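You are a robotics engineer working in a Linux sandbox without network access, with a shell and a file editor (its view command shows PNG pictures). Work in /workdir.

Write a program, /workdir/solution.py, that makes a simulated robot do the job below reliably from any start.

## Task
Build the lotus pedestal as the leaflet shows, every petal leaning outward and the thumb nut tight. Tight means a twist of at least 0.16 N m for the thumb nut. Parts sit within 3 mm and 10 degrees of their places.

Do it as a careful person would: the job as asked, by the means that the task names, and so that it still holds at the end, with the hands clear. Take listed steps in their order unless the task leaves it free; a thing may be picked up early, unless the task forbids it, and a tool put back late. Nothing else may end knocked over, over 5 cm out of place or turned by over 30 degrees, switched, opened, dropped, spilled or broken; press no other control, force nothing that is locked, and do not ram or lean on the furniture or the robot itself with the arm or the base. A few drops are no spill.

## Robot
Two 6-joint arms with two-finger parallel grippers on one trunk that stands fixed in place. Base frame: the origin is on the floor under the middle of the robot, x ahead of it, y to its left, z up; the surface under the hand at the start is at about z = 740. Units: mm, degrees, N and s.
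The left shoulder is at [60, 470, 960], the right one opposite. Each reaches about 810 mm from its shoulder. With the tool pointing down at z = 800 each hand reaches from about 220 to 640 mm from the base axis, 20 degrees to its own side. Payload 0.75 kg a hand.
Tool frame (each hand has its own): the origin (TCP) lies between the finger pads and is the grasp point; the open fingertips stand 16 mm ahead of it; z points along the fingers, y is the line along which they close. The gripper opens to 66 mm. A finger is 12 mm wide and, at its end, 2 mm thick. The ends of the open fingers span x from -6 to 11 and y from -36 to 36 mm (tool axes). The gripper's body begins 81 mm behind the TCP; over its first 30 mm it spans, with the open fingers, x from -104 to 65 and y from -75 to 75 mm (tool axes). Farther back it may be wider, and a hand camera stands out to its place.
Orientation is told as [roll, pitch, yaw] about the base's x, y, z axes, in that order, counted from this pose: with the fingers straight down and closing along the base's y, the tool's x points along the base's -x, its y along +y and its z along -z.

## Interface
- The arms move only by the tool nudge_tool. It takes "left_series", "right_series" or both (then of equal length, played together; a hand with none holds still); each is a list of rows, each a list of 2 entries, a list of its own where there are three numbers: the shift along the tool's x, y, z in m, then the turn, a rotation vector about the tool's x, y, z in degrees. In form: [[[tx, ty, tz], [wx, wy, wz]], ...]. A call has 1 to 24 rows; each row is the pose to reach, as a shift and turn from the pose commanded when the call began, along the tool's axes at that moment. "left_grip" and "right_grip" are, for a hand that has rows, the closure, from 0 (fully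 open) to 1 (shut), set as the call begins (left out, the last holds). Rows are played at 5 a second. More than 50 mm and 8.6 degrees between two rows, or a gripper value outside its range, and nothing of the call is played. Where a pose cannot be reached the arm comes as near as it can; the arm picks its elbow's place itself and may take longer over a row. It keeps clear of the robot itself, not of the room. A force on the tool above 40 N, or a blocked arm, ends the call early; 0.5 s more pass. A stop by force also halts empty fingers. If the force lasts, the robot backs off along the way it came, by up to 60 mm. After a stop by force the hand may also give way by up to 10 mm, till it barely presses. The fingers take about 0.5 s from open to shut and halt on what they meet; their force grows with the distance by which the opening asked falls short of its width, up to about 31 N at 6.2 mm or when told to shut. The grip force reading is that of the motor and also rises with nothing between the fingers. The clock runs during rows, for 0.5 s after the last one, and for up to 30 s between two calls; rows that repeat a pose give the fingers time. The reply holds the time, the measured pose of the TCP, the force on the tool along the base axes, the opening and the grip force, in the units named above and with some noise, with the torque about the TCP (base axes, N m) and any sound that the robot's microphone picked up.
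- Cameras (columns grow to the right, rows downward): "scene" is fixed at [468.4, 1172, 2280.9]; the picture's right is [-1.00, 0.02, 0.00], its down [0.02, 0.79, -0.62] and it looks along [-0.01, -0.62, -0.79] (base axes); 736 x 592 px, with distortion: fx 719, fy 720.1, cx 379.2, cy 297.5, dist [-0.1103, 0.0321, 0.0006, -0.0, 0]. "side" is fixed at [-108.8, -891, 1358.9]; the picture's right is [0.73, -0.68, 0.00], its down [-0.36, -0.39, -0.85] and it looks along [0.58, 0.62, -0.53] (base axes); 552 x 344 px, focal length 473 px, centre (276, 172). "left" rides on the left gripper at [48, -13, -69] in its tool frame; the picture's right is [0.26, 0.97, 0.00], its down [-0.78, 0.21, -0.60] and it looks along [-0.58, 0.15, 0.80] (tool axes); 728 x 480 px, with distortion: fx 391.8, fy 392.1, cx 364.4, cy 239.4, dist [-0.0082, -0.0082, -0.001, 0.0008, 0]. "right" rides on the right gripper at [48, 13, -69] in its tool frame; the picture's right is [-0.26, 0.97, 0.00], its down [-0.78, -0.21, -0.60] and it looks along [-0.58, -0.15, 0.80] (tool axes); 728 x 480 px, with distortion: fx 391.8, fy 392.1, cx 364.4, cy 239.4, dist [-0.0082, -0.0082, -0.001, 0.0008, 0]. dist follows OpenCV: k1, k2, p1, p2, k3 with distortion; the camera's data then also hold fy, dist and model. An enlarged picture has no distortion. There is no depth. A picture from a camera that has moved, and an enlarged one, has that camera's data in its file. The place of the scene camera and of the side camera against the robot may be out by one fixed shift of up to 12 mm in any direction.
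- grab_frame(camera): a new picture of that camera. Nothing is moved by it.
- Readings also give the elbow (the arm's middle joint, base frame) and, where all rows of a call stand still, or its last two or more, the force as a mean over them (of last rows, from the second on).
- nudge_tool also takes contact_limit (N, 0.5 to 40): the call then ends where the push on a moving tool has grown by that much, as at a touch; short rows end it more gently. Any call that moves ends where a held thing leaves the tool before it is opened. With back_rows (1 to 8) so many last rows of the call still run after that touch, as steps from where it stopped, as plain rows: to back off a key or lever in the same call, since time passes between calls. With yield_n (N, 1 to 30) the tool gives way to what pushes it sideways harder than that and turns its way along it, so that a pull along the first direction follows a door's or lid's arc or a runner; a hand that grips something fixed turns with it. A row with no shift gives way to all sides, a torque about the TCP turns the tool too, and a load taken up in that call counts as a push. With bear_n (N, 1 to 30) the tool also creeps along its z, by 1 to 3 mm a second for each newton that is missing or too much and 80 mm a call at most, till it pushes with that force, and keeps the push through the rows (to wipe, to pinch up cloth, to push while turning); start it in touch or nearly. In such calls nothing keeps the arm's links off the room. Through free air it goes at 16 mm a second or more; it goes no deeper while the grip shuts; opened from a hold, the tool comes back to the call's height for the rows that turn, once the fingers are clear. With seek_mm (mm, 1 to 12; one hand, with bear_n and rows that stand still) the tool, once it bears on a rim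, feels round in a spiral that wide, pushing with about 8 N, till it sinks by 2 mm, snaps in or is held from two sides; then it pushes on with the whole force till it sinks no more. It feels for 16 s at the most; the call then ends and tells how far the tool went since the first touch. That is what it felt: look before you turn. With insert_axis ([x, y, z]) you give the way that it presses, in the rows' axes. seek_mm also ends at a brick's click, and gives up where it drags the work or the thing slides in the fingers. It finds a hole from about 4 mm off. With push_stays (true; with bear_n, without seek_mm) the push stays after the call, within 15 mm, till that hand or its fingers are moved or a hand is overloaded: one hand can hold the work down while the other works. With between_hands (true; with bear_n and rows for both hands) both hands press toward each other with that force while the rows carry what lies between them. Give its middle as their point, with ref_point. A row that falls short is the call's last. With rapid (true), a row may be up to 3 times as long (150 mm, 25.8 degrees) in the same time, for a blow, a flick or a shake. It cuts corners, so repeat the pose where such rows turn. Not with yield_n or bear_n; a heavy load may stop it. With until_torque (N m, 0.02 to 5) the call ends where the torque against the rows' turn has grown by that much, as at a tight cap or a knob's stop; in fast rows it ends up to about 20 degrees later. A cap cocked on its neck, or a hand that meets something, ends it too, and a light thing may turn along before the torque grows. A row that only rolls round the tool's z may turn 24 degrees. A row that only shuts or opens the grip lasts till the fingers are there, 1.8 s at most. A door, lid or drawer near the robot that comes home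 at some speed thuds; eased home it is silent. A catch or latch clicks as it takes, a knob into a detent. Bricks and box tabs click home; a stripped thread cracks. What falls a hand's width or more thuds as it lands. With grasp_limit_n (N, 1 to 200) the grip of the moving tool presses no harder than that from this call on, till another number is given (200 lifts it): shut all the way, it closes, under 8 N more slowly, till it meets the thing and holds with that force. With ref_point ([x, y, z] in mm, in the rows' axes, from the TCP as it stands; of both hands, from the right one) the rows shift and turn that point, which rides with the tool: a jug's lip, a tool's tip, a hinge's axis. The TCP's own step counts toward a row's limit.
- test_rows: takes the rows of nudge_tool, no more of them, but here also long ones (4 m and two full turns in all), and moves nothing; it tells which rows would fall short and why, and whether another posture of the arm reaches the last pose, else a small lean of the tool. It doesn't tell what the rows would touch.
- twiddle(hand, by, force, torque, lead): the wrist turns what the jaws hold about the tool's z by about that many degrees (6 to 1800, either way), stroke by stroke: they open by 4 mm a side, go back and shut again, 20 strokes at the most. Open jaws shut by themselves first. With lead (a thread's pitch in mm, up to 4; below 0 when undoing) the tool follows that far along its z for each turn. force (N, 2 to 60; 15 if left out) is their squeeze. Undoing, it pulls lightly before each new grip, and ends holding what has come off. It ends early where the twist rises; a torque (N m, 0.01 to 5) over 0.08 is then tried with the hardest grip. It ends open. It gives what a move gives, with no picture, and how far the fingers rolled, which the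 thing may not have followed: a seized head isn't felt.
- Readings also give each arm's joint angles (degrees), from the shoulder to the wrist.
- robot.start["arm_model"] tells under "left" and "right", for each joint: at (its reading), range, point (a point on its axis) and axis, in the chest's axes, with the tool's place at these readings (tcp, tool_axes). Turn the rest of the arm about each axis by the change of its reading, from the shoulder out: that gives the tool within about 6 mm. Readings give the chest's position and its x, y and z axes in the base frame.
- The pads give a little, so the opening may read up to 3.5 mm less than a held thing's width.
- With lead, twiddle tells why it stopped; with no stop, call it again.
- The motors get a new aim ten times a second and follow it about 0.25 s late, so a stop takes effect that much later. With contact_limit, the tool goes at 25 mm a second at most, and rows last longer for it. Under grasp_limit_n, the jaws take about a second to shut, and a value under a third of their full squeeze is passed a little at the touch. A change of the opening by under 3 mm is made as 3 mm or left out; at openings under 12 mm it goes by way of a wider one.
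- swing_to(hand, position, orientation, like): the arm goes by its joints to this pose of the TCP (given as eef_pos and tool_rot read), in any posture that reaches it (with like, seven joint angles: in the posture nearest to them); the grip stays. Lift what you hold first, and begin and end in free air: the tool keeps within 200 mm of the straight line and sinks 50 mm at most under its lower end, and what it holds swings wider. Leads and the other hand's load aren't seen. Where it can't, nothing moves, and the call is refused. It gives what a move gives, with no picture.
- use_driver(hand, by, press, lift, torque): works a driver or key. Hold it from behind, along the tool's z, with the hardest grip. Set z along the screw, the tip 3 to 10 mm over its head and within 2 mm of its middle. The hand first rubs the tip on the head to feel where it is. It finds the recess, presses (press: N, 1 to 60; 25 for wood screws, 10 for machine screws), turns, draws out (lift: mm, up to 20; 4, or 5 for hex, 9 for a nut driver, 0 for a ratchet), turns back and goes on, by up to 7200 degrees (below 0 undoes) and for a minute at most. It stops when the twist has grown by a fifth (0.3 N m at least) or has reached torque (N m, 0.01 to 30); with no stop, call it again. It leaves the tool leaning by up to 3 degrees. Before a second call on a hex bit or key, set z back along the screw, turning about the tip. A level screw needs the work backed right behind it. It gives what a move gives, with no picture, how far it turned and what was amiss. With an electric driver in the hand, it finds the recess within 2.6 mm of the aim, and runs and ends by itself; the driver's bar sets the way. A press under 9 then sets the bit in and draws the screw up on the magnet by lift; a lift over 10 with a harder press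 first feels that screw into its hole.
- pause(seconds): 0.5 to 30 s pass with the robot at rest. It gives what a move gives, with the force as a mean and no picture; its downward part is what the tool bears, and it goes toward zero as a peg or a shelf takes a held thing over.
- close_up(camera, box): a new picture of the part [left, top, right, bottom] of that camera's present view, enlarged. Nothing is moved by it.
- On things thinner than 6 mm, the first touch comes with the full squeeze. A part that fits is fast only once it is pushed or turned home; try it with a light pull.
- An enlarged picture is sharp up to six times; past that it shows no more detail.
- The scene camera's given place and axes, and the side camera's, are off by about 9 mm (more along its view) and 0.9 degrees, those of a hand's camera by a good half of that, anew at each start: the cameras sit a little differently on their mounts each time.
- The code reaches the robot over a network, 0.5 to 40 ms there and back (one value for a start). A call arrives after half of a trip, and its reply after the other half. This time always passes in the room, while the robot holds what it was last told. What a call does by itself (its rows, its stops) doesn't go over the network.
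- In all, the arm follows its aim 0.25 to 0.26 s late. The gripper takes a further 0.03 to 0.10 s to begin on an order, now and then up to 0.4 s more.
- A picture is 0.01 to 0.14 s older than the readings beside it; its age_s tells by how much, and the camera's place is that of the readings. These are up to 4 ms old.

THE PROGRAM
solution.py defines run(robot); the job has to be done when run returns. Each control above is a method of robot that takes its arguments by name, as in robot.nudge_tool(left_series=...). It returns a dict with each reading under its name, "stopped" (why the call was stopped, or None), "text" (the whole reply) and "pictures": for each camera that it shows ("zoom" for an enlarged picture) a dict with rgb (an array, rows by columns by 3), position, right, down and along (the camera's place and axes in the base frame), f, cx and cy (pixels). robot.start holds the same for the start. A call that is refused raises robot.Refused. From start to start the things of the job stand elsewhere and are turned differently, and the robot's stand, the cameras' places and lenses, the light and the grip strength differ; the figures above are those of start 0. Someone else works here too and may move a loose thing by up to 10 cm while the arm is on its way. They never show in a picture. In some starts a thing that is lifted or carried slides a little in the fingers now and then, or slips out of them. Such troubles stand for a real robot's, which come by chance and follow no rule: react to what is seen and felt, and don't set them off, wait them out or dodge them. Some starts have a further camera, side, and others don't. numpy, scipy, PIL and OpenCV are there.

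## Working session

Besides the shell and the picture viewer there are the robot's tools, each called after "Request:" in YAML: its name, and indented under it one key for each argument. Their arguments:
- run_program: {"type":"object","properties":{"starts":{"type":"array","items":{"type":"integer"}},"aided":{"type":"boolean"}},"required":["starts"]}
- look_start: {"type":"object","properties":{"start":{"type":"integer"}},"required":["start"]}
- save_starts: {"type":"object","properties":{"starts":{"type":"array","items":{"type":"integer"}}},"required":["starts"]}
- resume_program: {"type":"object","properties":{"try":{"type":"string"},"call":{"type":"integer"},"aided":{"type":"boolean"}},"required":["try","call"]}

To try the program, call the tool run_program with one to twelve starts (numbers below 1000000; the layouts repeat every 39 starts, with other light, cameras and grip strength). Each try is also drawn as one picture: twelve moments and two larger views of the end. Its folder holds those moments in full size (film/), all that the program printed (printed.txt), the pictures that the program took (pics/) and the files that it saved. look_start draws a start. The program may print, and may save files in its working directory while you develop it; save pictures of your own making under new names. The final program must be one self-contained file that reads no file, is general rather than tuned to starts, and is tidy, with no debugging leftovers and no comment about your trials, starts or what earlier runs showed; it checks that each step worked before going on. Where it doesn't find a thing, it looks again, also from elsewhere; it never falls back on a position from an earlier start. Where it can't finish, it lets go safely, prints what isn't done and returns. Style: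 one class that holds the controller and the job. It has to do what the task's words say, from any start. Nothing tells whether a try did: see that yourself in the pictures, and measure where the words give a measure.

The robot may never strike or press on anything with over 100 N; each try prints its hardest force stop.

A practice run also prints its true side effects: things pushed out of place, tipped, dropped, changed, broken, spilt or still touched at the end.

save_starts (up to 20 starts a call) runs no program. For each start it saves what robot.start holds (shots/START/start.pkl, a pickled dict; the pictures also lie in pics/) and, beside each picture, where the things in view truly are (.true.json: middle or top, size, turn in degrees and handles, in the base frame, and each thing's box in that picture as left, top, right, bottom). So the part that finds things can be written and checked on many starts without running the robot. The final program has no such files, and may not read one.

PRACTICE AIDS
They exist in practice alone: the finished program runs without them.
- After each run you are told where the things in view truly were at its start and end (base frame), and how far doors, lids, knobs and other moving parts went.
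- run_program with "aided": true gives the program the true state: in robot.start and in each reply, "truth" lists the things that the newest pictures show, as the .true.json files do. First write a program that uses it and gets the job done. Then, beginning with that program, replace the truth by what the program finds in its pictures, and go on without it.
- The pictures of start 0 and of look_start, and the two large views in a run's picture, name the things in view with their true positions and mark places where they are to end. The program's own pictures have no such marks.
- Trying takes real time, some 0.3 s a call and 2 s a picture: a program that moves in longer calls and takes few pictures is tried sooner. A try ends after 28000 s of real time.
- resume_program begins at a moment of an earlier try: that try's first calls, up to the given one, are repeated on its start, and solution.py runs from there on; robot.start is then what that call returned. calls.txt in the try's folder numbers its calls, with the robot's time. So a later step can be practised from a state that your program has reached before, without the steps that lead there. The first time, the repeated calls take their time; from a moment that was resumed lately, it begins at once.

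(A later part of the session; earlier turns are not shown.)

```bash
cd /workdir; cat src/k_petal.py; cat src/h_find.py
```

```text
    # ------------------------------------------------------------ petals

    def petal_seats(self, kind):
        """The seats on the base of the slots that are still free."""
        seats = [self.built(kind.ring)[0].seat @ slot for slot in kind.ring.slots]
        return [seat for seat in seats if all(norm((seat - petal.seat)[:3, 3]) > 12 for petal in self.built(kind))]

    def slotting(self, arm, kind, hold):
        """The best free slot for a petal so held, or None."""
        options = []
        for seat in self.petal_seats(kind):
            aside = wrap(bearing((self.base.pose @ seat)[:2, 0]) - self.azimuth_of(arm, self.base.pose[:3, 3]))
            options.append(Record(cost=(aside / 45) ** 2 + aside * arm.side / -60, seat=seat,
                                  pose=shift(Z * 34) @ self.base.pose @ seat @ inverse(hold)))
        obstacles = self.obstacles()
        return next((option for option in self.ranked(arm, options) if option.cost < 3
                     and self.room_for(arm, [shift(-Z * 34) @ option.pose], 20, obstacles) > 0), None)

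    def face_slot_to(self, arm, kind):
        """Turns the base, if need be, until a free slot faces the arm."""
        for _ in range(3):
            if self.slotting(arm, kind, face_hold(kind, 0, 0)) and self.slotting(arm, kind, face_hold(kind, 0, 180)):
                return
            toward = self.azimuth_of(arm, self.base_place())
            asides = np.array([wrap(bearing((self.base.pose @ seat)[:2, 0]) - toward) for seat in self.petal_seats(kind)])
            yaws = np.arange(-150, 151, 5)
            worth = [np.clip(1.6 - (wrap(asides + yaw) / 40) ** 2, 0, 1.2).sum() - abs(yaw) / 400 for yaw in yaws]
            self.arrange_base(yaws[np.argmax(worth)])
        need(False, "no slot can be brought within reach")

    def receiving(self, arm, kind, hold, width):
        """The face grasps by which the other hand can take a petal that the arm holds so."""
        giver = self.hand_bodies(arm.side, inverse(hold), width) + self.hand_bodies(arm.side, inverse(hold), width + 10)[1:]
        clear = []
        for grasp in face_grasps(kind):
            taker = [body for back in (0, 30) for body in
                     self.hand_bodies(-arm.side, inverse(grasp.hold) @ shift(-Z * back), grasp.width + 2 * grasp.spare)]
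            gap = self.clearance(taker, giver, 12, table=False)
            if gap > 3.5:
                grasp.cost += (1 - gap / 12) ** 2
                clear.append(grasp)
        return clear

    def plan_petal_grasp(self, arm, thing):
        """By its faces if the petal stands free; else by its rims, best so that it can be handed over."""
        kind = thing.kind
        grasps = [grasp for _, grasp in zip(range(4), self.clear_grasps(arm, thing, face_grasps(kind))) if grasp.room > 1.5]
        if not grasps:
            seen = set()
            for grasp in self.clear_grasps(arm, thing, rim_grasps(kind), 600):
                if grasp.style not in seen and len(seen) < 12:
                    seen.add(grasp.style)
                    grasp.cost += min([taking.cost for taking in self.receiving(arm, kind, grasp.hold, grasp.width)], default=2.5)
                    grasps.append(grasp)
                elif len(seen) == 12:
                    break
        return min(grasps, key=lambda grasp: grasp.cost, default=None)

    def meeting(self, arm):
        """Where the arm holds its petal out, and the grasp with which the other hand takes it; or None."""
        load, taker, obstacles = arm.load, self.other(arm), self.obstacles()
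        grasps = self.receiving(arm, load.kind, load.hold, load.width)
        front = carry(self.table, [-self.table_size[0], 0, 0])[0]
        options = []
        for place in ([front + x, self.base.pose[1, 3] + y * arm.side, z] for x in (80, 140) for y, z in ((130, 990), (40, 1040), (170, 930))):
            for grasp in grasps:
                for aside, rise, roll in np.ndindex(5, 4, 8):
                    pointing = heading(self.azimuth_of(taker, place) + 130 + 25 * aside, -5 - 20 * rise)
                    pose = frame(place, pointing, Z) @ turn(Z * 45 * roll)
                    giving = self.reach(arm, pose @ grasp.hold @ inverse(load.hold))
                    if giving is not None:
                        cost = grasp.cost + self.strain(arm, giving) + (place[2] - 930) / 400
                        options.append(Record(cost=cost + np.abs(giving - self.joints(arm)).max() / 400, pose=pose, grasp=grasp, giving=giving))
        for option in self.ranked(taker, options)[:150]:
            poses = [option.pose @ shift(-Z * back) for back in (0, 30, 62)]
            offer = tool_of(arm.side, option.giving)
            forearm = self.arm_bodies(arm, option.giving)[3:4]
            if (self.room_for(arm, [offer, offer @ shift(-Z * 55)], 66, obstacles, 20) >= 20
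                    and self.room_for(taker, poses, 30, obstacles + forearm, 20) >= 20
                    and self.slotting(taker, load.kind, option.grasp.hold)):
                return offer, option.grasp
        return None

    def hand_over(self, arm):
        """Passes a petal, held by its rims, to the other hand, which takes it by its faces."""
        load, taker, kind = arm.load, self.other(arm), arm.load.kind
        meeting = self.meeting(arm)
        if meeting is None:
            return self.lay_down(arm)
        offer, grasp = meeting
        need(self.bring(arm, offer), "no way to the other hand")
        need(arm.load, f"the {kind.name} slipped")
        opening = grasp.width + 2 * grasp.spare
        need(self.travel(taker, self.tool(arm) @ load.hold @ inverse(grasp.hold) @ shift(-Z * 62), width=opening),
             "no way to the other hand")
        view = self.look(arm, corners_of(kind, self.tool(arm) @ load.hold))
        need(self.measure_load(arm, [view], [2, 2, 2, 4, 4, 4]) > 0.5, f"the {kind.name} isn't seen in the jaws")
        pose = self.tool(arm) @ load.hold @ inverse(grasp.hold)
        need(self.glide(taker, pose @ shift(-Z * 45)) and self.glide(taker, pose, 14), "the hands don't meet")
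        self.settle(taker, pose, tolerance=1.0, tries=2)
        if not 0.3 * grasp.width < self.grip(taker, 0) < grasp.width + 3:
            self.let_go(taker, opening)
            need(False, f"the other hand missed the {kind.name}")
        taker.load = Record(kind=kind, hold=grasp.hold, width=taker.width, by_faces=True)
        self.let_go(arm, load.width + 12)
        need(taker.load, f"the {kind.name} slipped")
        self.grip(arm, 66)
        self.measure_load(taker, [self.look(arm, corners_of(kind, self.tool(taker) @ grasp.hold))], [3, 3, 3, 7, 7, 7])

    def slot_views(self, watcher, kind, seat, hover):
        """Two close views of a slot and the tenon over it, from well apart."""
        slot = self.base.pose @ seat
        points = np.vstack([carry(slot, rectangle(6.5, 11, 0.5)), carry(hover, rectangle(7, 14, -TENON)),
                            carry(hover, rectangle(9, 19, 2))])
        shown = np.vstack([corners_of(kind, hover), corners_of(kind.ring, self.built(kind.ring)[0].pose)])
        toward, views = self.azimuth_of(watcher, slot[:3, 3]), []
        for _ in range(2):
            taken = [view.pose[:3, 3] - slot[:3, 3] for view in views]
            wishes = [(abs(rise - 35) / 50 + distance / 120
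                       + sum(max(60 - angle_between(eye * [1, 1, 0], heading(toward + aside)), 0) / 12 for eye in taken)
                       + (not taken) * (abs(aside) < 30) * 0.4,
                       toward + aside, rise, distance)
                      for aside in range(-75, 91, 15) for rise in (22, 35, 50) for distance in (170, 220)]
            views += filter(None, [self.look_at(watcher, points, wishes, frame_points=shown)])
        return need(views, "can't get a look at the slot")

    def insert(self, arm):
        """Sets the petal that the arm holds by its faces into a slot, while the other hand watches."""
        load, watcher, kind = arm.load, self.other(arm), arm.load.kind
        self.locate_base(watcher, self.watch(watcher))
        if not self.slotting(arm, kind, load.hold):
            self.face_slot_to(arm, kind)
        way = need(self.slotting(arm, kind, load.hold), "no slot is within reach")
        need(self.bring(arm, way.pose), "no way to the slot")
        need(arm.load, f"the {kind.name} slipped")
        self.glide(arm, shift(-Z * 13) @ way.pose)
        views = self.slot_views(watcher, kind, way.seat, self.tool(arm) @ load.hold)
        seat = self.sight_slot(views, arm, way.seat)
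        seated = self.base.pose @ seat @ inverse(load.hold)
        offset = self.peck(arm, shift(Z * TENON) @ seated, -Z * TENON, 3.8)
        short = TENON if offset is None else self.lower(arm, shift(offset) @ seated, 5, (1.5, 2.5))
        need(arm.load, f"the {kind.name} slipped")
        view = self.look(watcher, np.vstack([corners_of(kind, self.base.pose @ seat), corners_of(kind.ring, self.built(kind.ring)[0].pose)]))
        self.true_view(view, self.built(BASE, kind.ring, *PETALS), [(kind.shape, self.tool(arm) @ load.hold)])
        support = self.measure_load(arm, [view], [2, 2, 2, 4, 4, 4])
        left = (inverse(self.base.pose @ seat) @ self.tool(arm) @ load.hold)[:3, 3]
        if short > 4.5 or support > 0.6 and (left[2] > 4.5 or norm(left[:2]) > 4):
            self.glide(arm, shift(Z * 30) @ seated, 10, free=False)
            need(False, f"the {kind.name} missed its slot")
        self.let_go(arm, load.width + 16)
        self.confirm_petal(watcher, kind, seat)

    def peck(self, arm, entry, tip, depth):
        """Dips the held part's tip at a mouth and round about it; the offset at which it sank that deep, or None.

        With the tool at entry, the tip is in the mouth.
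        """
        tip, axes = carry(arm.load.hold, tip), (entry @ arm.load.hold)[:3, :2]
        for step in ((0, 0), (0, 0), (1.3, 0), (-1.3, 0), (0, 1.6), (0, -1.6), (2.2, 0), (-2.2, 0)):
            above = shift(axes @ step + Z * 3) @ entry
            self.glide(arm, above, 8, free=False)
            self.settle(arm, above, tip, 0.9, 2)
            self.glide(arm, shift(-Z * 9.5) @ above, 4, free=False)
            need(arm.load, "a part slipped from the jaws")
            if (carry(entry, tip) - carry(self.tool(arm), tip))[2] > depth:
                return axes @ step
        return None

    def sight_slot(self, views, arm, seat):
        """Measures the ring's turn on the post, and the held petal against it; the slot's seat as it is seen."""
        load = arm.load
        ring, held = self.built(load.kind.ring)[0], [(load.kind.shape, self.tool(arm) @ load.hold)]
        seen = [self.true_view(view, self.built(), held) for view in views]
        need(max(seen) > 0.5, "the base isn't where it was")
        found = fit_across(views, ring.kind, ring.pose, [0.4, 0.4, 0.4, 0.3, 0.3, 2.5], self.shapes([ring]) + held, 3)
        play = turn(Z * wrap(bearing(found.pose[:2, 0]) - bearing(ring.pose[:2, 0])))
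        for thing in self.built(ring.kind, load.kind):
            thing.seat = play @ thing.seat
        self.put_base(self.base.pose)
        for view in views:
            self.true_view(view, self.built(BASE, ring.kind, load.kind), held)
        present = self.petal_in(views, load.kind, play @ seat, held)
        if present.support > 0.6 and present.share > 0.25:
            self.count_in(present, play @ seat)
            self.draw_back(arm, [Z * 30])
            need(False, "the slot is taken")
        need(self.measure_load(arm, views, [3, 3, 3, 5, 5, 5]) > 0.5, f"the {load.kind.name} isn't seen in the jaws")
        return play @ seat

    def petal_in(self, views, kind, seat, others=()):
        """How a petal down in this slot fits the views, whatever its colour there."""
        plain = Record(shape=kind.shape, tint=None)
        found = fit_across(views, plain, self.base.pose @ seat @ turn(Y * 3), [1, 1, 2, 2, 4, 2], [*self.shapes(), *others], 3)
        found.kind, found.rise = kind, found.pose[2, 3] - (self.base.pose @ seat)[2, 3]
        return found

    def count_in(self, found, seat):
        self.add(found, seat @ turn(Y * turn_of(inverse(self.base.pose @ seat) @ found.pose)[1]))
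        self.put_base(self.base.pose)

    def confirm_petal(self, watcher, kind, seat):
        """Takes a petal for built in, if the watching hand sees it down in its slot."""
        pose = self.base.pose @ seat
        views = [self.look(watcher, corners_of(kind, pose), 35)]
        self.true_view(views[0], self.built(), [(kind.shape, pose)])
        found = self.petal_in(views, kind, seat)
        if found.support < 0.55 or found.rise > 2.5:
            views.append(self.watch(watcher))
            self.true_view(views[1], self.built(), [(kind.shape, pose)])
            found = self.petal_in(views, kind, seat)
        need(found.support > 0.45 and found.rise < 3.5, f"the {kind.name} isn't down in its slot")
        self.count_in(found, seat)
    # ------------------------------------------------------------ finding things
    # A thing's seat is its pose on the base once it is built in, and None until then.

    def shapes(self, spare=()):
        return [(thing.kind.shape, thing.pose) for thing in self.things if not is_one_of(thing, spare)]

    def all_of(self, *kinds):
        return [thing for thing in self.things if is_one_of(thing.kind, kinds)]

    def built(self, *kinds):
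        return [thing for thing in (self.all_of(*kinds) if kinds else self.things) if thing.seat is not None]

    def missing(self, kinds):
        held = [arm.load.kind for arm in self.arms.values() if arm.load]
        return [kind for kind in kinds if len(self.all_of(kind)) + is_one_of(kind, held) < kind.count]

    def forget(self, thing):
        self.things = [other for other in self.things if other is not thing]

    def add(self, found, seat=None):
        if found:
            self.things.append(Record(kind=found.kind, pose=found.pose, seat=seat, failures=0))
        return found and self.things[-1]

    def possible(self, found):
        """Whether a thing could lie so: on something, and not inside another."""
        body = found.kind.solid, found.pose
        known = [(thing.kind.solid, thing.pose) for thing in self.things] + self.fixtures[:1]
        return (-7 < self.clearance([body], known, 9) < 8
                and all(norm(middle_of(found) - middle_of(other)) > 12 for other in self.things))

    def views_of(self, point, views, most=3):
        """Those views that show a point, the ones that have it nearest to their free middle first."""
        leaflets = [(LEAFLET.shape, thing.pose) for thing in self.all_of(LEAFLET)]
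        clear = [view for view in views if inside(view, project(view, point), 15)
                 and not hidden(view, point[None], view.covers + leaflets)[0]]
        return sorted(clear, key=lambda view: norm(project(view, point) - view.size * [0.5, 0.3]))[:most]

    def unexplained(self, view):
        """How densely a view shows unknown things on the table about each place, at a quarter of its size."""
        pixels = np.dstack(np.meshgrid(np.arange(0, view.size[0], 4), np.arange(0, view.size[1], 4)))
        colours, points = view.smooth[::4, ::4], on_level(view, pixels, TABLE)
        local = carry(inverse(self.table), points)
        odd = (local[..., 0] > 4 - self.table_size[0]) & (np.abs(local[..., 1]) < self.table_size[1] / 2 - 12)
        odd &= (local[..., 0] < -4) & (not_green(colours) > 0.5) | (local[..., 0] < 40) & (redness(colours) > 0.9)
        odd &= np.linalg.norm(points - view.pose[:3, 3], axis=2) < 2.2 * (view.pose[2, 3] - TABLE)
        racks = self.all_of(*RACKS)
        odd[odd] = ~hidden(view, points[odd], view.covers + self.shapes(racks))
        pale = odd & (colours[..., 0] < 1.6 * colours[..., 1])
        odd[pale] = ~hidden(view, points[pale], [(rack.kind.shape, rack.pose) for rack in racks])
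        scale = view.f / norm(on_level(view, view.middle, TABLE) - view.pose[:3, 3]) / 4
        return cv2.GaussianBlur(odd.astype(np.float32), (0, 0), max(7 * scale, 0.5)), scale

    def explain(self, views, kinds, least):
        """Seeks missing things of these kinds wherever a view is at least that dense with the unknown."""
        for view in views:
            tried = []
            while len(tried) < 14 and self.missing(kinds):
                density, scale = self.unexplained(view)
                for place in tried:
                    cv2.circle(density, place, int(22 * scale), 0, -1)
                _, most, _, place = cv2.minMaxLoc(density)
                if most < least:
                    break
                tried.append(place)
                pixel = np.array(place) * 4.0
                colours = cv2.getRectSubPix(view.smooth, (int(60 * scale) + 1,) * 2, tuple(pixel))
                likely = [kind for kind in self.missing(kinds) if kind.tint(colours).mean() > 0.12]
                seeing = self.views_of(on_level(view, pixel, TABLE + 8), views)
                if likely and (is_one_of(view, seeing[:2]) or least < 0.5):
                    more = [other for other in seeing if other is not view][:2]
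                    self.add(identify([view, *more], pixel, likely, self.shapes(), self.possible))

    def search_racks(self, views, standing):
        """Petals on a rack have nearly its colour, so they are sought by their edges alone."""
        for rack in self.all_of(*RACKS):
            for kind, slot in [(kind, slot) for kind in PETALS for slot in rack.kind.slots] if standing else ():
                pose = rack.pose @ slot @ turn(Y * 4)
                seeing = self.views_of(carry(pose, kind.solid.middle), views)
                taken = any(norm(thing.pose[:3, 3] - pose[:3, 3]) < 12 for thing in self.all_of(*PETALS))
                if seeing and self.missing([kind]) and not taken:
                    found = fit_across(seeing, kind, pose, [2, 2, 1.5, 3, 3, 3], self.shapes())
                    self.add(found.support > 0.62 and found.share > 0.35 and found)
            seeing = [] if standing else self.views_of(middle_of(rack), views)
            for first, view in enumerate(seeing):
                while self.missing(LOOSE) and self.add(identify(
                        seeing[first:] + seeing[:first], project(view, middle_of(rack)), self.missing(LOOSE),
                        self.shapes(), self.possible, TABLE + rack.kind.height, reach=100)):
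                    pass

    def discover(self, views):
        """Finds the things in the views that aren't known yet, the big ones first."""
        self.explain(views, [*RACKS, *LOOSE], 0.995)
        self.search_racks(views, standing=True)
        for least in (0.55, 0.28):
            self.explain(views, [*RACKS, *LOOSE], least)
        self.search_racks(views, standing=False)

    def review(self, views, point, radius):
        """Checks the loose things around a point against fresh views, and finds those that have moved."""
        doubtful = []
        for thing in self.all_of(*RACKS, *LOOSE):
            seeing = self.views_of(middle_of(thing), views)
            if seeing and thing.seat is None and norm(middle_of(thing) - point) < radius + thing.kind.solid.radius:
                found = fit_across(seeing, thing.kind, thing.pose, slack_of(thing), self.shapes([thing]))
                if found.support > 0.72 and found.share > 0.3:
                    thing.pose = found.pose
                elif found.share > 0.45:
                    doubtful.append((thing, found, seeing[0]))
                    self.forget(thing)
        known = list(self.things)
        self.discover(views)
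        for thing, found, view in doubtful:
            new = [other for other in self.all_of(thing.kind) if not is_one_of(other, known)
                   and norm(middle_of(other) - middle_of(thing)) < 25]
            colours = cv2.getRectSubPix(view.smooth, (21, 21), tuple(project(view, middle_of(thing))))
            if new:
                new[0].failures = thing.failures
            elif self.missing([thing.kind]) and (found.support > 0.55 or greenness(colours).mean() < 0.3
                                                 and not is_one_of(thing.kind, LOOSE)):
                self.things.append(thing)

    def map_room(self, views):
        """Finds the table's top, the wall behind it and the leaflet."""
        (along, across), yaw = outline_of_table(views)
        self.table = upright(about_z(yaw) @ [along[1], across.mean(), TABLE], yaw)
        self.table_size = along[1] - along[0], across[1] - across[0]
        self.fixtures = [(WALL_SOLID, self.table), (PLATFORM_SOLID, np.eye(4))]
        guess = self.table @ shift(X * -200)
        guesses = [(LEAFLET, guess @ turn(Z * angle), ON_A_LEVEL) for angle in range(-9, 10, 3)]
        near = sorted(views, key=lambda view: -edge_points(view, LEAFLET.shape, guess).length)[:4]
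        found = [best_match(near[k:] + near[:k], guesses, 70, self.shapes(), tried=2) for k in range(len(near))]
        self.add(max(found, key=lambda match: match.support if match else 0))

    def survey(self, arm, swerve=0.0):
        """Pictures that cover the arm's half of the table; swerve shifts them all a little."""
        self.park(self.other(arm))
        views = []
        for x, y, rise, roll in ((580, 130, 88, -30), (580, 580, 88, -30), (380, 570, 88, 170), (480, 480, 88, 150),
                                 (630, 380, 70, -150), (330, 330, 88, 150), (280, 180, 88, 150)):
            target = np.array([x + swerve, (y - swerve) * arm.side, TABLE])
            poses = (self.looking_pose(arm, target, self.azimuth_of(arm, target), rise - less, 380 - abs(swerve),
                                       roll * arm.side, 150) for less in (0, 7, 14, 22, 30))
            if any(self.travel(arm, pose, width=None if arm.load else 66) for pose in poses):
                views.append(self.look(arm))
        return views

    def search_for(self, kind):
        """Looks the table over for a part that isn't where it was, from new places each time."""
        self.searches += 1
        for side in (kind.side, -kind.side):
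            if len(self.all_of(kind)) == len(self.built(kind)):
                self.review(self.survey(self.arms[side], 45 * np.sin(2.4 * self.searches)), self.base.pose[:3, 3], 1000)
        need(len(self.all_of(kind)) > len(self.built(kind)), f"no {kind.name} is to be seen")
```

```bash
cd /workdir; cat src/j_stack.py; cat src/l_nut.py
```

```text
    # ------------------------------------------------------------ the base and its post

    def put_base(self, pose):
        for thing in self.built():
            thing.pose = pose @ thing.seat

    def assembly(self):
        """The base with all that is built onto it, as one kind of thing."""
        return Record(shape=joined([(thing.kind.shape, thing.seat) for thing in self.built()]), tint=None)

    def watch(self, arm, frame_points=None):
        """Takes a free hand to where it has the whole base in view, out of the other's way."""
        toward = self.azimuth_of(arm, self.base.pose[:3, 3])
        wishes = [(abs(aside) / 30 + abs(rise - 38) / 20, toward + aside * arm.side, rise, 370)
                  for aside in (10, -10, 30) for rise in (38, 50)]
        points = carry(self.base.pose, [[0, 0, 60], [0, 0, POST_TOP]])
        frame_points = self.base_frame() if frame_points is None else frame_points
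        return need(self.look_at(arm, points, wishes, self.built(), frame_points), "can't get a look at the base")

    def base_frame(self):
        return carry(self.base.pose, np.vstack([circle(95, 0, 8), circle(60, POST_TOP + 30, 8)]))

    def locate_base(self, arm, view=None):
        """Brings the base's pose up to date from where the arm watches it, and seeks it if it was moved."""
        whole, others = self.assembly(), self.shapes(self.built())
        holder = self.other(arm)
        others += [(holder.load.kind.shape, self.tool(holder) @ holder.load.hold)] if holder.load else []
        view = view or self.look(arm, self.base_frame())
        found = fit_across([view], whole, self.base.pose, [5, 5, 1.5, 0.4, 0.4, 4], others)
        if found.support < 0.62:
            guesses = [(whole, self.base.pose @ turn(Z * yaw), ON_A_LEVEL) for yaw in range(-180, 180, 6)]
            wide = self.look(arm)
            sought = best_match([wide], guesses if self.built(*PETALS) else guesses[25:35], 130, [], tried=8)
            found = sought if sought and sought.support > found.support + 0.05 else found
            need(found.support > 0.5, "the base isn't to be seen")
            self.put_base(upright([*found.pose[:2, 3], TABLE], bearing(found.pose[:2, 0])))
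            self.review([wide], self.base.pose[:3, 3], 60)
        self.put_base(upright([*found.pose[:2, 3], TABLE], bearing(found.pose[:2, 0])))
        return view

    def true_view(self, view, things, others=()):
        """Corrects a view's camera so that it sees built things where they are known to be."""
        whole = Record(shape=joined([(thing.kind.shape, thing.seat) for thing in things]), tint=None)
        middle = shift(carry(self.base.pose, whole.shape.points).mean(0) * [0, 0, 1] - Z * TABLE)
        whole.shape = joined([(whole.shape, inverse(middle))])
        pose = self.base.pose @ middle
        found = fit_across([view], whole, pose, [3, 3, 2.5, 0.5, 0.5, 1.5], [*self.shapes(things), *others])
        if found.support > 0.5:
            view.pose, view.error = pose @ inverse(found.pose) @ view.pose, 0.35
        return found.support

    def threading(self, arm, kind, hold, width):
        """The best way to lower a part so held over the post, or None."""
        level, obstacles = LEVELS[kind.name], self.obstacles()
        seats = [upright(Z * level, yaw) for yaw in range(0, 360, 60 if kind.period == 60 else 12)]
        options = [Record(cost=0.0, seat=seat, pose=self.base.pose @ shift(Z * (POST_TOP + 14 - level)) @ seat @ inverse(hold))
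                   for seat in seats]
        best = None
        for option in self.ranked(arm, options)[:7]:
            seated = self.base.pose @ option.seat @ inverse(hold)
            for option.drop in (0, 6, 12, 20):
                poses = [shift(Z * (option.drop + rise)) @ seated for rise in (0, 15, 35)]
                room = self.room_for(arm, poses, min(width + 10, 66), obstacles)
                if room > 1.5:
                    option.cost += option.drop / 5 + (1 - room / 10) ** 2 + self.strain(arm, self.reach(arm, poses[0]))
                    best = option if best is None or option.cost < best.cost else best
                    break
        return best

    def plan_hub_grasp(self, arm, thing):
        """The grasp with which a round part is best put on the post; else any, to lay it down better."""
        by_style = {}
        for tilt in (0, 15, 25, 35, 45, 52):
            for flip in (0, 180):
                grasps = hub_grasps(thing.kind, tilt, flip)
                clear = [grasp for _, grasp in zip(range(4), self.clear_grasps(arm, thing, grasps))]
                if clear:
                    by_style[tilt, flip] = min(clear, key=lambda grasp: grasp.cost)
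        for (tilt, _), grasp in by_style.items():
            if thing.kind is NUT:
                grasp.cost += tilt
            else:
                way = self.threading(arm, thing.kind, grasp.hold, grasp.width)
                grasp.cost += way.cost + (tilt / 60) ** 2 if way else 20 + tilt / 20
        return min(by_style.values(), key=lambda grasp: grasp.cost, default=None)

    def aim_over_post(self, arm, way):
        """Holds the part just over the post, and measures it against the post with both cameras."""
        load, watcher = arm.load, self.other(arm)
        hover = shift(Z * (POST_TOP + 14 - way.seat[2, 3])) @ self.base.pose @ way.seat
        need(self.bring(arm, hover @ inverse(load.hold)), "no way to the post")
        need(arm.load, f"the {load.kind.name} slipped")
        part = self.tool(arm) @ load.hold
        top = np.vstack([corners_of(load.kind, part), carry(self.base.pose, circle(45, POST_TOP - 90, 6))])
        views = [self.watch(watcher, top), self.look(arm, top)]
        seen = [self.true_view(view, self.built(), [(load.kind.shape, part)]) for view in views]
        need(max(seen) > 0.5, "the post isn't where it was")
        need(self.measure_load(arm, views, [3, 3, 3, 4, 4, 4]) > 0.5, f"the {load.kind.name} isn't seen in the jaws")

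    def lower(self, arm, pose, pace, sway):
        """Lowers the tool to the pose, swaying where it is held up; tells how far above it stays."""
        self.glide(arm, shift(-Z * 1.5) @ pose, pace, free=False)
        for radius in sway:
            short = self.tool(arm)[2, 3] - pose[2, 3]
            if short < 2.0 or not arm.load:
                break
            press = shift(Z * max(short - 7, -3)) @ pose
            around = [moved(press, np.r_[heading(angle) * radius, 0, 0, 1.2 * radius * np.sin(np.radians(2 * angle + 40))])
                      for angle in range(0, 361, 45)] + [press]
            route = [joints for joints in (self.reach(arm, place) for place in around) if joints is not None]
            self.follow({arm.side: route or [self.joints(arm)]}, 2 * radius, False)
            if self.tool(arm)[2, 3] - pose[2, 3] < short - 2:
                self.glide(arm, shift(-Z * 2.5) @ pose, pace, free=False)
        return self.tool(arm)[2, 3] - pose[2, 3]

    def put_on_post(self, arm):
        """Lowers the held round part over the post, down to its seat."""
        load, watcher = arm.load, self.other(arm)
        kind, level = load.kind, LEVELS[load.kind.name]
        self.locate_base(watcher, self.watch(watcher))
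        way = self.threading(arm, kind, load.hold, load.width)
        if way is None:
            self.lay_down(arm)
            return self.arrange_base()
        self.aim_over_post(arm, way)
        seated = self.base.pose @ way.seat @ inverse(load.hold)
        over = shift(Z * (POST_TOP - 8 - level)) @ seated
        self.glide(arm, shift(Z * 12) @ over)
        self.settle(arm, shift(Z * 12) @ over, load.hold[:3, 3])
        short = self.lower(arm, shift(Z * max(168 - level, 0)) @ seated, 9, (1.5, 3))
        if short < 4 and level + way.drop < 168:
            short = self.lower(arm, shift(Z * way.drop) @ seated, 14, (1.5, 1.5, 2.5))
        if short > 5 and arm.load and self.tool(arm)[2, 3] - seated[2, 3] > 165 - level:
            self.glide(arm, shift(Z * 25) @ over, 14, free=False)
            need(False, f"the {kind.name} doesn't go over the post")
        self.let_go(arm, load.width + 12)
        self.confirm_seated(watcher, kind, way.seat)

    def confirm_seated(self, watcher, kind, seat):
        """Takes a part for built in, if the watching hand sees it on its seat."""
        view = self.look(watcher, self.base_frame())
        thing = self.add(Record(kind=kind, pose=self.base.pose @ seat), seat)
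        self.locate_base(watcher, view)
        self.true_view(view, self.built())
        fits = [fit(view, kind.shape, shift(Z * rise) @ thing.pose, [1, 1, 2, 1, 1, 3], self.shapes([thing]), None, (8, 4))
                for rise in np.arange(0, POST_TOP - seat[2, 3], 4)]
        found = max(fits, key=lambda match: match.support + 0.1 * (match is fits[0]))
        if found.support < 0.45 or found.pose[2, 3] - thing.pose[2, 3] > 2.5:
            self.forget(thing)
            need(False, f"the {kind.name} isn't on its seat")

    def handle(self):
        """The width and height at which the base is gripped: by its post, until the seed pod hides that."""
        top = self.built(NUT) or self.built(POD)
        return (top[0].kind.grip[0], top[0].seat[2, 3] + top[0].kind.grip[1]) if top else (16, 171)

    def shift_base(self, arm, target):
        """Lifts the base a little, or slides it, to the target; False if the arm can't."""
        obstacles, handle = self.obstacles(arm, self.built()), self.handle()
        lift = 0 if self.built(POD) else 8 if self.base_can_slide(target, obstacles) else 42
        change, opening = step_between(self.base.pose, target), min(handle[0] + 18, 66)
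        options = [Record(cost=(tilt / 25) ** 2, hold=hub_hold(handle, azimuth, tilt, flip))
                   for azimuth in range(30, 390, 60) for tilt in (0, 12, 25, 40) for flip in (0, 180)[:2 if tilt else 1]]
        for option in options:
            option.pose = self.base.pose @ inverse(option.hold)
            end = self.reach(arm, target @ inverse(option.hold))
            option.cost += np.inf if end is None else self.strain(arm, end)
        stack = [(thing.kind.solid, thing.pose) for thing in self.built()]
        for option in self.ranked(arm, options):
            poses = [shift(Z * lift) @ moved(self.base.pose, change * part) @ inverse(option.hold)
                     for part in np.linspace(0, 1, 3 + int(max(norm(change[:3]) / 15, abs(change[5]) / 8)))]
            route = [self.reach(arm, pose) for pose in poses]
            away = unit(Z * 0.3 - option.pose[:3, 2])
            if (option.cost == np.inf or self.room_for(arm, poses, handle[0] + 8, obstacles) < 4
                    or np.abs(np.diff(route, axis=0)).max() > 35
                    or self.room_for(arm, [shift(away * back) @ option.pose for back in (0, 20, 44)], opening, stack) < 1
                    or not self.travel(arm, shift(away * 44) @ option.pose, width=min(opening + 6, 66))):
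                continue
            self.grip_base(arm, option.hold, away)
            sag = np.array([0, -1.0, -0.55, 0, 0, 0]) * (lift > 0)
            self.follow({arm.side: [joints + sag for joints in route]}, 12, False)
            self.follow({arm.side: self.line(arm, self.tool(arm), target @ inverse(option.hold)) or route[-1:]}, 5, False)
            self.put_base(target)
            self.let_go(arm, opening + 2, away)
            return True
        return False

    def base_can_slide(self, target, obstacles):
        return all(self.clearance([(BASE.solid, shift(Z * 4) @ between(self.base.pose, target, part))], obstacles,
                                  5, table=False) >= 4 for part in np.linspace(0, 1, 9))

    def grip_base(self, arm, hold, away):
        """Looks from close by, and shuts the jaws on the base's handle."""
        width, height = self.handle()
        view = self.look(arm, carry(self.base.pose, np.vstack([circle(45, 110, 6), circle(5, POST_TOP, 6)])))
        camera, spot = view.pose, carry(self.base.pose, Z * height)
        need(self.true_view(view, self.built()) > 0.5, "the base isn't where it was")
        pose = shift(carry(camera @ inverse(view.pose), spot) - spot) @ self.base.pose @ inverse(hold)
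        self.glide(arm, pose, 16, width=min(width + 18, 66))
        self.settle(arm, pose, tolerance=1.3, tries=2)
        if not -5 < self.grip(arm, 0) - width < 3.5:
            self.let_go(arm, width + 24, away)
            need(False, "the grip on the base failed")

    def base_place(self):
        """The nearest free place for the base at which the right hand can stand upright over its post."""
        here = self.base.pose[:3, 3]
        places = np.array([here + [x, y, 8] for x in range(-160, 161, 8) for y in range(-240, 241, 8)])
        room = np.min([distances(*body, places) for body in self.obstacles(spare=self.built())], axis=0) - 87
        edge = carry(inverse(self.table), places)[:, 0] + self.table_size[0]
        right, left = (np.linalg.norm((places - shoulder_of(side))[:, :2], axis=1) for side in (-1, 1))
        way = np.linalg.norm((places - here)[:, :2], axis=1)
        spans = (515, 700) if len(self.built(*PETALS)) == 12 else (530, 630)
        faults = [(right - spans[0]) / 14, (left - spans[1]) / 45, (88 - edge) / 12, (28 - room) / 14]
        costs = (np.maximum(faults, 0) ** 2).sum(0) + way / 200 + (0.8 + 99 * (room < 5)) * (way > 0)
        return places[costs.argmin()] - 8 * Z

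    def arrange_base(self, yaw=0.0):
        """Brings the base to a handy place and turns it by yaw, with the right hand if that is free."""
        arm = self.arms[1 if self.arms[-1].load else -1]
        watcher = self.other(arm)
        self.locate_base(*([arm, self.watch(arm)] if watcher.load else [watcher, self.watch(watcher)]))
        place = self.base_place()
        for part in (1, 0.5):
            target = between(self.base.pose, upright(place, bearing(self.base.pose[:2, 0]) + yaw), part)
            if norm(step_between(self.base.pose, target)) < 1 or self.shift_base(arm, target):
                return self.locate_base(*([arm, self.watch(arm)] if watcher.load else [watcher]))
        need(False, "the base can't be moved")


    # ------------------------------------------------------------ the thumb nut

    def set_on_stud(self, arm):
        """Lowers the held nut over the stud's tip and gives it a first turn."""
        load, watcher = arm.load, self.other(arm)
        if angle_between(load.hold[:3, 2], -Z) > 8 or norm(load.hold[:2, 3]) > 4.5:
            return self.lay_down(arm)
        self.locate_base(watcher, self.watch(watcher))
        seats = [upright(Z * POST_TOP, yaw) for yaw in range(0, 360, 15)]
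        ways = self.ranked(arm, [Record(cost=0.0, seat=seat, pose=shift(Z * 16) @ self.base.pose @ seat @ inverse(load.hold))
                                 for seat in seats])
        if not ways:
            self.lay_down(arm)
            return self.arrange_base()
        self.aim_over_post(arm, ways[0])
        entry = self.base.pose @ ways[0].seat @ inverse(load.hold)
        offset = self.peck(arm, entry, np.zeros(3), 3.6)
        if offset is None:
            self.draw_back(arm, [Z * 25])
            need(False, "the thumb nut doesn't go over the stud")
        self.glide(arm, shift(offset - Z * 11) @ entry, 4, free=False)
        arm.load = None
        self.grip(arm, 42)
        self.add(Record(kind=NUT, pose=self.base.pose @ shift(Z * (POST_TOP - 10))), shift(Z * (POST_TOP - 10)))

    def wrist(self, arm, joints):
        """The hand's angle about its own axis; it grows in the sense that tightens."""
        return -arm.side * joints[5]

    def upright_over(self, arm, place, angle):
        """The pose of the tool upright at the place with the hand at that angle, or None if that is out of reach."""
        joints = joints_of(arm.side, frame(place, -Z, X))
        pose = None if joints is None else tool_of(arm.side, np.r_[joints[:5], arm.offsets[5] - arm.side * angle])
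        return None if pose is None or self.reach(arm, pose) is None else pose

    def roll(self, arm, place, angle, step=23, width=None, **options):
        """Turns the upright hand to that angle. Rolling shakes the other joints loose, so their friction isn't led."""
        goal = joints_of(arm.side, frame(place, -Z, X)) - arm.offsets
        aim = np.r_[(goal + (usual_lag(arm.side, goal) + arm.learnt_lag).mean(0))[:5], arm.aim[5]]
        rows = self.within_limits(arm, [aim] * (1 if width is None else 3))
        rows += list(np.linspace(aim, np.r_[aim[:5], -arm.side * angle], 2 + int(abs(angle - self.wrist(arm, aim)) / step))[1:])
        return self.play({arm.side: rows}, width, **options)

    def sight_nut(self, watcher):
        """Measures where the base stands and how far down the stud the nut is."""
        nut = self.built(NUT)[0]
        view = self.locate_base(watcher)
        self.true_view(view, self.built(BASE, *STACK[:-1], *PETALS))
        fits = [fit_across([view], NUT, self.base.pose @ shift(Z * height), [1, 1, 3, 1, 1, 1], self.shapes([nut]))
                for height in np.arange(LEVELS[NUT.name], POST_TOP - 2, 4)]
        found = max(fits, key=lambda match: match.support)
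        if found.support < 0.4 and found.share > 0.15:
            self.forget(nut)
            need(False, "the thumb nut isn't on the stud")
        if found.support > 0.55:
            nut.seat = shift(Z * (found.pose[2, 3] - TABLE))
            nut.pose = self.base.pose @ nut.seat
        return nut

    def straddle(self, arm, nut, angle):
        """Brings the open, upright hand round the nut at that angle; tells where the tool then stands.

        Small misses are left alone: the jaws draw the base under the hand's axis.
        """
        place, here = nut.pose[:3, 3] + Z * (TIP[2] + NUT.grip[1] + 0.5), self.tool(arm)[:3, 3]
        near = norm((here - place)[:2]) < 5 and abs(here[2] - place[2]) < 12
        if near:
            place[:2] = (here + 0.25 * (place - here))[:2]
        pose = self.upright_over(arm, place, angle)
        need(pose is not None, "the thumb nut is out of reach")
        if near:
            self.roll(arm, place, angle, width=42)
        else:
            self.withdraw(arm)
            need(self.bring(arm, shift(Z * 30) @ pose, width=56), "no way to the thumb nut")
            self.settle(arm, shift(Z * 30) @ pose, TIP * Z, 1.2)
            self.glide(arm, pose, 12, free=False)
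        self.settle(arm, pose, TIP * Z, 2.0, 2)
        return place

    def withdraw(self, arm):
        """Lifts an empty hand that is about the stud clear of it."""
        if norm(self.tool(arm)[:3, 3] - carry(self.base.pose, Z * POST_TOP)) < 70:
            self.let_go(arm, 56, Z)

    def turn_nut(self):
        """Turns the nut down the stud stroke by stroke, and tightens it."""
        arm = min(self.arms.values(), key=lambda arm: norm(shoulder_of(arm.side) - self.base.pose[:3, 3]) + 25 * arm.side)
        watcher, toward = self.other(arm), self.azimuth_of(self.other(arm), self.base.pose[:3, 3])
        if self.upright_over(arm, carry(self.base.pose, Z * (POST_TOP + 43)), 0) is None:
            self.withdraw(arm)
            return self.arrange_base()
        wishes = [(abs(aside) / 60 + rise / 40, toward + aside, rise, 330)
                  for aside in range(-60, 61, 20) for rise in (15, 25, 35)]
        need(self.look_at(watcher, carry(self.base.pose, circle(15, 160, 6)), wishes, self.built()),
             "can't get a look at the thumb nut")
        seated = self.twist > 0.12
        for _ in range(14):
            nut = self.sight_nut(watcher)
            place = self.straddle(arm, nut, 0 if seated else -STROKE)
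            if abs(self.grip(arm, 0) - NUT.grip[0] + 1.5) < 2:
                step = 23 if nut.seat[2, 3] > LEVELS[NUT.name] + 1 else 12
                seated = seated or not self.roll(arm, place - Z * 4, STROKE - 20, step, until_torque=0.14) or arm.moment > 0.11
                seated = seated and self.tighten(arm, place)
            self.grip(arm, 42)
            if self.twist >= TIGHT:
                return self.withdraw(arm)
        need(False, "the thumb nut doesn't get tight")

    def tighten(self, arm, place):
        """Turns the gripped nut by degrees, bearing down so that the base stays; False if it still runs free."""
        moments = []
        while len(moments) < 9 and self.twist < TIGHT and arm.width > NUT.grip[0] - 2.5:
            self.roll(arm, place - Z * 16, self.wrist(arm, arm.aim) + 2.5)
            moments.append(arm.moment)
            self.twist = max(self.twist, sum(moments[-2:]) / 2)
            if len(moments) > 2 and max(moments[-3:]) < 0.12:
                return False
        return True
```

```bash
cd /workdir; cat src/c_parts.py
```

```text
# ---------------------------------------------------------------- the parts

def redness(colours):
    return np.clip((colours[..., 0] / (colours[..., 1] + 4) - 1.15) / 0.25, 0, 1)


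def warmth(colours):
    """Pale wood and brass: warmer than the green table, yet not red."""
    red, green, blue = np.moveaxis(colours + 4, -1, 0)
    return (np.clip((red / green - 0.93) / 0.08, 0, 1) * np.clip((1.9 - red / green) / 0.3, 0, 1)
            * np.clip((red / blue - 0.95) / 0.15, 0, 1))


def not_green(colours):
    return np.clip(((colours[..., 0] + 4) / (colours[..., 1] + 4) - 0.9) / 0.1, 0, 1)


def drabness(colours):
    return not_green(colours) * np.clip((1.75 - (colours[..., 0] + 4) / (colours[..., 2] + 4)) / 0.25, 0, 1)


def greenness(colours):
    return (1 - not_green(colours)) * np.clip(((colours[..., 1] + 4) / (colours[..., 2] + 4) - 1.0) / 0.04, 0, 1)


def prism(radius, low, high):
    return loft([circle(radius, low, 12), circle(radius, high, 12)])


def make_base():
    post = loft([hexagon(16, 26), hexagon(16, 183), hexagon(8, 191.5)])
    foot = loft([hexagon(149, 0), hexagon(149, 10.5), hexagon(124.4, 10.5), hexagon(124.4, 26)])
    stud = loft([circle(3, 191.5, 12), circle(3, 208, 12), circle(2, 209, 12)])
    return Record(name="base", shape=make_shape(foot, post, stud), tint=not_green, count=1, period=60,
                  solid=make_solid(loft([hexagon(149, 0), hexagon(149, 10.5), hexagon(124.4, 26)]), post,
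                                   prism(3, 191, 209)))


def make_round(name, side, tint, mesh, hull, grip, period=0):
    """hull lists (radius, top) steps from the bottom up; grip is its width and the fingertips' height."""
    lows = [0] + [top for _, top in hull]
    return Record(name=name, side=side, tint=tint, shape=make_shape(*mesh, crease=62), count=1, period=period,
                  solid=make_solid(*[prism(radius, low, top) for (radius, top), low in zip(hull, lows)]),
                  radius=max(radius for radius, _ in hull), height=lows[-1], grip=grip)


def make_ring(name, side, tint, radius, hub, height, slot_radius, slot_width, slot_yaw):
    """A petal ring; its x is toward a flat of its bore, and a slot's x points outward."""
    slots = [turn(Z * (slot_yaw + 60 * k)) @ shift([slot_radius, 0, 14]) for k in range(6)]
    body = loft([circle(radius - 6, 0), circle(radius, 5), circle(radius, 14), circle(hub, 14),
                 circle(hub, height), hexagon(16.6, height, 36), hexagon(16.6, 0, 36)], closed=True)
    mouths = [mouth(carry(slot, rectangle(6.5, slot_width, 0.02))) for slot in slots]
    ring = make_round(name, side, tint, [body, *mouths], [(radius, 14), (hub, height)], (2 * hub, 17), 60)
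    ring.slots = slots
    return ring


def make_petal(name, side, tint, ring, lean, length, tenon, offset, half_widths, keel):
    """Its origin is under its shoulder, z is along its tenon and it leans toward x.

    In the blade's frame z runs to the tip, x out of the back, and the origin is where it is widest.
    """
    stations = np.array([-0.02, 0.1, 0.2, 0.31, 0.42, 0.54, 0.66, 0.78, 0.89, 1.0]) * length
    depths = 1.2 + keel * np.array([0.12, 0.62, 0.82, 0.95, 1.0, 0.96, 0.82, 0.6, 0.32, 0.0])
    blade = shift(Z * 4.3) @ turn(Y * lean) @ shift([offset, 0, stations[4]])
    rings = []
    for z, width, depth in zip(stations - stations[4], half_widths, depths):
        hollow, flank = 0.35 * (depth - 1.2) - 1.2, depth - 0.2 * (depth - 1.2)
        rings.append(carry(blade, [[-1.2, width, z], [hollow, 0, z], [-1.2, -width, z], [1.2, -width, z],
                                   [flank, -width / 2, z], [depth, 0, z], [flank, width / 2, z], [1.2, width, z]]))
    shoulder = block(8.2, tenon + 5, (0, 4.3))
    peg = loft([rectangle(3.4, tenon - 2.4, -10.5), rectangle(5.8, tenon, -8.1), rectangle(5.8, tenon, 0)])
    return Record(name=name, side=side, tint=tint, count=6, ring=ring, lean=lean, blade=blade,
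                  outline=(stations - stations[4], half_widths), keel=1.2 + keel, thickness=2.4 + 0.65 * keel,
                  shape=make_shape(loft(rings), shoulder, peg),
                  solid=make_solid(loft(rings), shoulder, peg, spacing=5))


def make_rack(name, width, pitch, slot_width):
    """A plank with slots, in which petals stand leaning toward the robot."""
    slots = [upright([x, y, 17.5], 180) for x in (-22.2, 47.8) for y in (-pitch, 0, pitch)]
    plank = block(124, width, (0, 17.5))
    mouths = [mouth(carry(slot, rectangle(6.5, slot_width, 0.02))) for slot in slots]
    return Record(name=name, tint=warmth, count=1, slots=slots, height=17.5, shape=make_shape(plank, *mouths),
                  solid=make_solid(plank, spacing=12))


BASE = make_base()
SKIRT = make_round("petal skirt", 1, redness, [turned_part(
    [(55.8, 0, 0.11), (55.8, 4, 0.11), (42, 15, 0.11), (28, 19, 0.11), (24, 19), (24, 30), (9.6, 30), (9.6, 0)], 72)],
    [(56, 9), (48, 19), (24, 30)], (48, 21), 30)
BEAD = make_round("ribbed bead", 1, drabness, [turned_part(
    [(18, 0), (25, 4.6), (26.7, 11), (25, 17.4), (18, 22), (9.6, 22), (9.6, 0)])], [(27, 22)], (53, 6.5))
PLATE = make_round("flower plate", -1, warmth, [turned_part(
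    [(35, 0, 0.14), (45, 4, 0.14), (45, 6, 0.14), (20, 6), (20, 17), (9.6, 17), (9.6, 0)], 72)],
    [(45, 6), (20, 17)], (40, 8.5), 30)
WIDE_RING = make_ring("wide petal ring", -1, redness, 46, 17, 28, 36, 13.6, 0)
NARROW_RING = make_ring("narrow petal ring", 1, warmth, 30, 14, 26, 23, 11.6, 30)
COLLAR = make_round("stamen collar", -1, warmth, [turned_part(
    [(14.1, 0), (16.9, 2.1), (16.9, 10.9), (16.4, 11.4), (13, 12), (9.6, 12), (9.6, 0)])], [(17, 12)], (33.8, 3))
POD = make_round("seed pod", -1, redness, [turned_part(
    [(16.8, 0), (22.5, 8), (26.8, 16), (28.2, 24), (29, 30.8), (28, 32), (9.6, 32), (9.6, 0)])],
    [(23, 9), (29, 32)], (58, 22))
NUT = make_round("thumb nut", -1, warmth, [turned_part(
    [(8.9, 0), (8.9, 4), (12.5, 4), (14.2, 5.9), (14.2, 13.8), (13.3, 16), (3.4, 16), (3.4, 0)])],
    [(9, 4), (14, 16)], (28, 6))
LARGE_PETAL = make_petal("large petal", 1, redness, WIDE_RING, 32.5, 65.2, 13.0, 3.05,
                         [9.2, 18.1, 23.1, 26.1, 27.3, 26.7, 23.4, 16.8, 8.5, 0.6], 6.2)
SMALL_PETAL = make_petal("small petal", -1, warmth, NARROW_RING, 29.5, 53.0, 10.9, 3.2,
                         [6.8, 12.0, 15.1, 17.0, 17.9, 17.4, 15.3, 11.1, 5.6, 0.5], 4.2)
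LOOSE = [SKIRT, BEAD, PLATE, WIDE_RING, NARROW_RING, COLLAR, POD, NUT, LARGE_PETAL, SMALL_PETAL]
STACK = [SKIRT, BEAD, PLATE, WIDE_RING, NARROW_RING, COLLAR, POD, NUT]
LEVELS = dict(zip([kind.name for kind in STACK], np.cumsum([26] + [kind.height for kind in STACK])))
POST_TOP, TENON = 209.0, 10.5
PETALS = [LARGE_PETAL, SMALL_PETAL]
STEPS = [SKIRT, BEAD, PLATE, WIDE_RING, LARGE_PETAL, NARROW_RING, COLLAR, SMALL_PETAL, POD, NUT]
RACKS = [make_rack("large rack", 194, 81, 13.6), make_rack("small rack", 156, 62, 11.6)]
LEAFLET_STAND = loft([rectangle((0, 191), 423, 0), rectangle((148, 150), 423, 255)])
LEAFLET = Record(name="leaflet", tint=not_green, count=1, shape=make_shape(LEAFLET_STAND),
                 solid=make_solid(LEAFLET_STAND, spacing=14))
WALL_SOLID = make_solid(block((0, 300), 2400, (-200, 900)), spacing=600)
PLATFORM_SOLID = make_solid(block((-300, 177), 1220, (700, 864)), spacing=40)


def make_finger(sign, margin=0.0):
    """The finger on the side of sign * y, with its tip's inner face at y = 0."""
    sections = [(-78, -17, 19, 7.5, 26.5), (-50, -26, 31, 6.8, 25.5), (-35, -20.5, 22, 5.3, 22), (16, -1.5, 9.3, 0, 1.8)]
    return loft([rectangle((x0 - margin, x1 + margin), (sign * (y0 - margin), sign * (y1 + margin)),
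                           z + margin * (z > 0)) for z, x0, x1, y0, y1 in sections])


def placed(pose, mesh):
    return carry(pose, mesh[0]), mesh[1]


def camera_mount(side):
    return frame([48, -13 * side, -68.5], [-0.577, 0.154 * side, 0.802], [0.258 * side, 0.966, 0])


def make_palm(side):
    """The rail, the wrist, the bracket, and the cameras on both sides."""
    return [block((-18, 22), 150, (-99, -77)), block((-26, 24), 52, (-215, -99)), block((-64, -26), 30, (-130, -105)),
            placed(shift([-82.3, 0, -106]) @ turn(Y * 25), block(42, 42, (-23, 0))),
            placed(camera_mount(side), block(18, 18, (-24, -4)))]


FINGER_COVERS = {sign: make_shape(make_finger(sign, 1.2)) for sign in (1, -1)}
FINGER_SOLIDS = {sign: make_solid(make_finger(sign), spacing=5) for sign in (1, -1)}
PALM_COVERS = {side: make_shape(*make_palm(side)) for side in (1, -1)}
PALM_SOLIDS = {side: make_solid(*make_palm(side), spacing=12) for side in (1, -1)}
FOREARM_SOLID = make_solid(block(64, 70, (-30, 330)), spacing=25)


# ---------------------------------------------------------------- grasps
# A grasp's hold is the part's pose in the tool's frame.

TIP = np.array([3.9, 0.0, 16.0])
STAND_OFF = 48.0
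PATIENCE = 24
STROKE = 155.0
TIGHT = 0.25


def hub_hold(width_and_height, azimuth, tilt, flip=0):
    """An upright round part held from that azimuth, the tool leaning toward it by tilt."""
    tool = frame([0, 0, 0], -heading(azimuth, 90 - tilt), heading(azimuth, -tilt)) @ turn(Z * flip)
    sine = np.sin(np.radians(tilt))
    tip = Z * (width_and_height[1] + 5.4 * sine) - heading(azimuth) * 4.5 * sine
    return inverse(shift(tip - tool[:3, :3] @ TIP) @ tool)


def rim_width(kind, skew):
    """How wide a petal is for fingertips that close across it at that skew."""
    along = np.linspace(kind.outline[0][0], kind.outline[0][-1], 60)
    rim = np.c_[along - 1, np.interp(along, *kind.outline)]
    across, aside = rim @ heading(90 - skew)[:2], rim @ heading(-skew)[:2]
    across_too, aside_too = rim * [1, -1] @ heading(90 - skew)[:2], rim * [1, -1] @ heading(-skew)[:2]
    return across[np.abs(aside) < 7].max() - across_too[np.abs(aside_too) < 7].min()


def rim_hold(kind, skew, tilt, flip, depth):
    """A petal held by its two rims from its inner side, the fingertips that deep beyond them."""
    tool = turn(X * skew) @ frame([0, 0, 0], X, -Z) @ turn(Y * tilt) @ turn(Z * flip)
    corner = TIP + X * 5.4 * np.clip(tool[0, 0] / 0.35, -1, 1)
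    lowest = tool[0, :3] @ (TIP - corner) + 5.4 * abs(tool[0, 0])
    return inverse(kind.blade @ shift(np.array([depth - lowest, 0, 1]) - tool[:3, :3] @ corner) @ tool)


def face_hold(kind, swing, flip):
    """A petal held by its two faces from its tip's side, the tool swung aside in the blade's plane."""
    tool = turn(X * swing) @ frame([0, 0, 0], -Z, Y) @ turn(Z * flip)
    pinch = np.array([kind.keel - kind.thickness / 2, 0, -3])
    return inverse(kind.blade @ shift(pinch - tool[:3, :3] @ TIP) @ tool)


def hub_grasps(kind, tilt, flip):
    """The nut is held on the tool's own axis, about which it will be turned."""
    centring = shift(-X * TIP[0] * (kind is NUT and tilt == 0))
    return [Record(hold=centring @ hub_hold(kind.grip, azimuth, tilt, flip), width=kind.grip[0], spare=7,
                   style=(tilt, flip), cost=0.0, by_faces=False) for azimuth in range(0, 360, 10)]


def rim_grasps(kind):
    widths = {skew: rim_width(kind, skew) for skew in (0, 15, -15, 30, -30, 45, -45, 57, -57)}
    slimness = kind.outline[0][-1] / widths[0]
    return [Record(hold=rim_hold(kind, skew, tilt, flip, depth), width=width, spare=spare, style=(skew, tilt, flip),
                   cost=2.2 * (slimness * skew / 40) ** 2 + (tilt / 50) ** 2 + 0.4 * extra + 0.5 * (spare < 5),
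                   by_faces=False)
            for skew, width in widths.items() for tilt in (0, 15, -15, 28, -28, 40, -40, 50, -50) for flip in (0, 180)
            for extra, depth in enumerate((kind.keel - 0.8, 3.8)) for spare in (6, 3.5)]


def face_grasps(kind):
    return [Record(hold=face_hold(kind, swing, flip), width=kind.thickness, spare=9, style=(swing, flip),
                   cost=(swing / 30) ** 2, by_faces=True)
            for swing in (0, 12, -12, 24, -24) for flip in (0, 180)]
```

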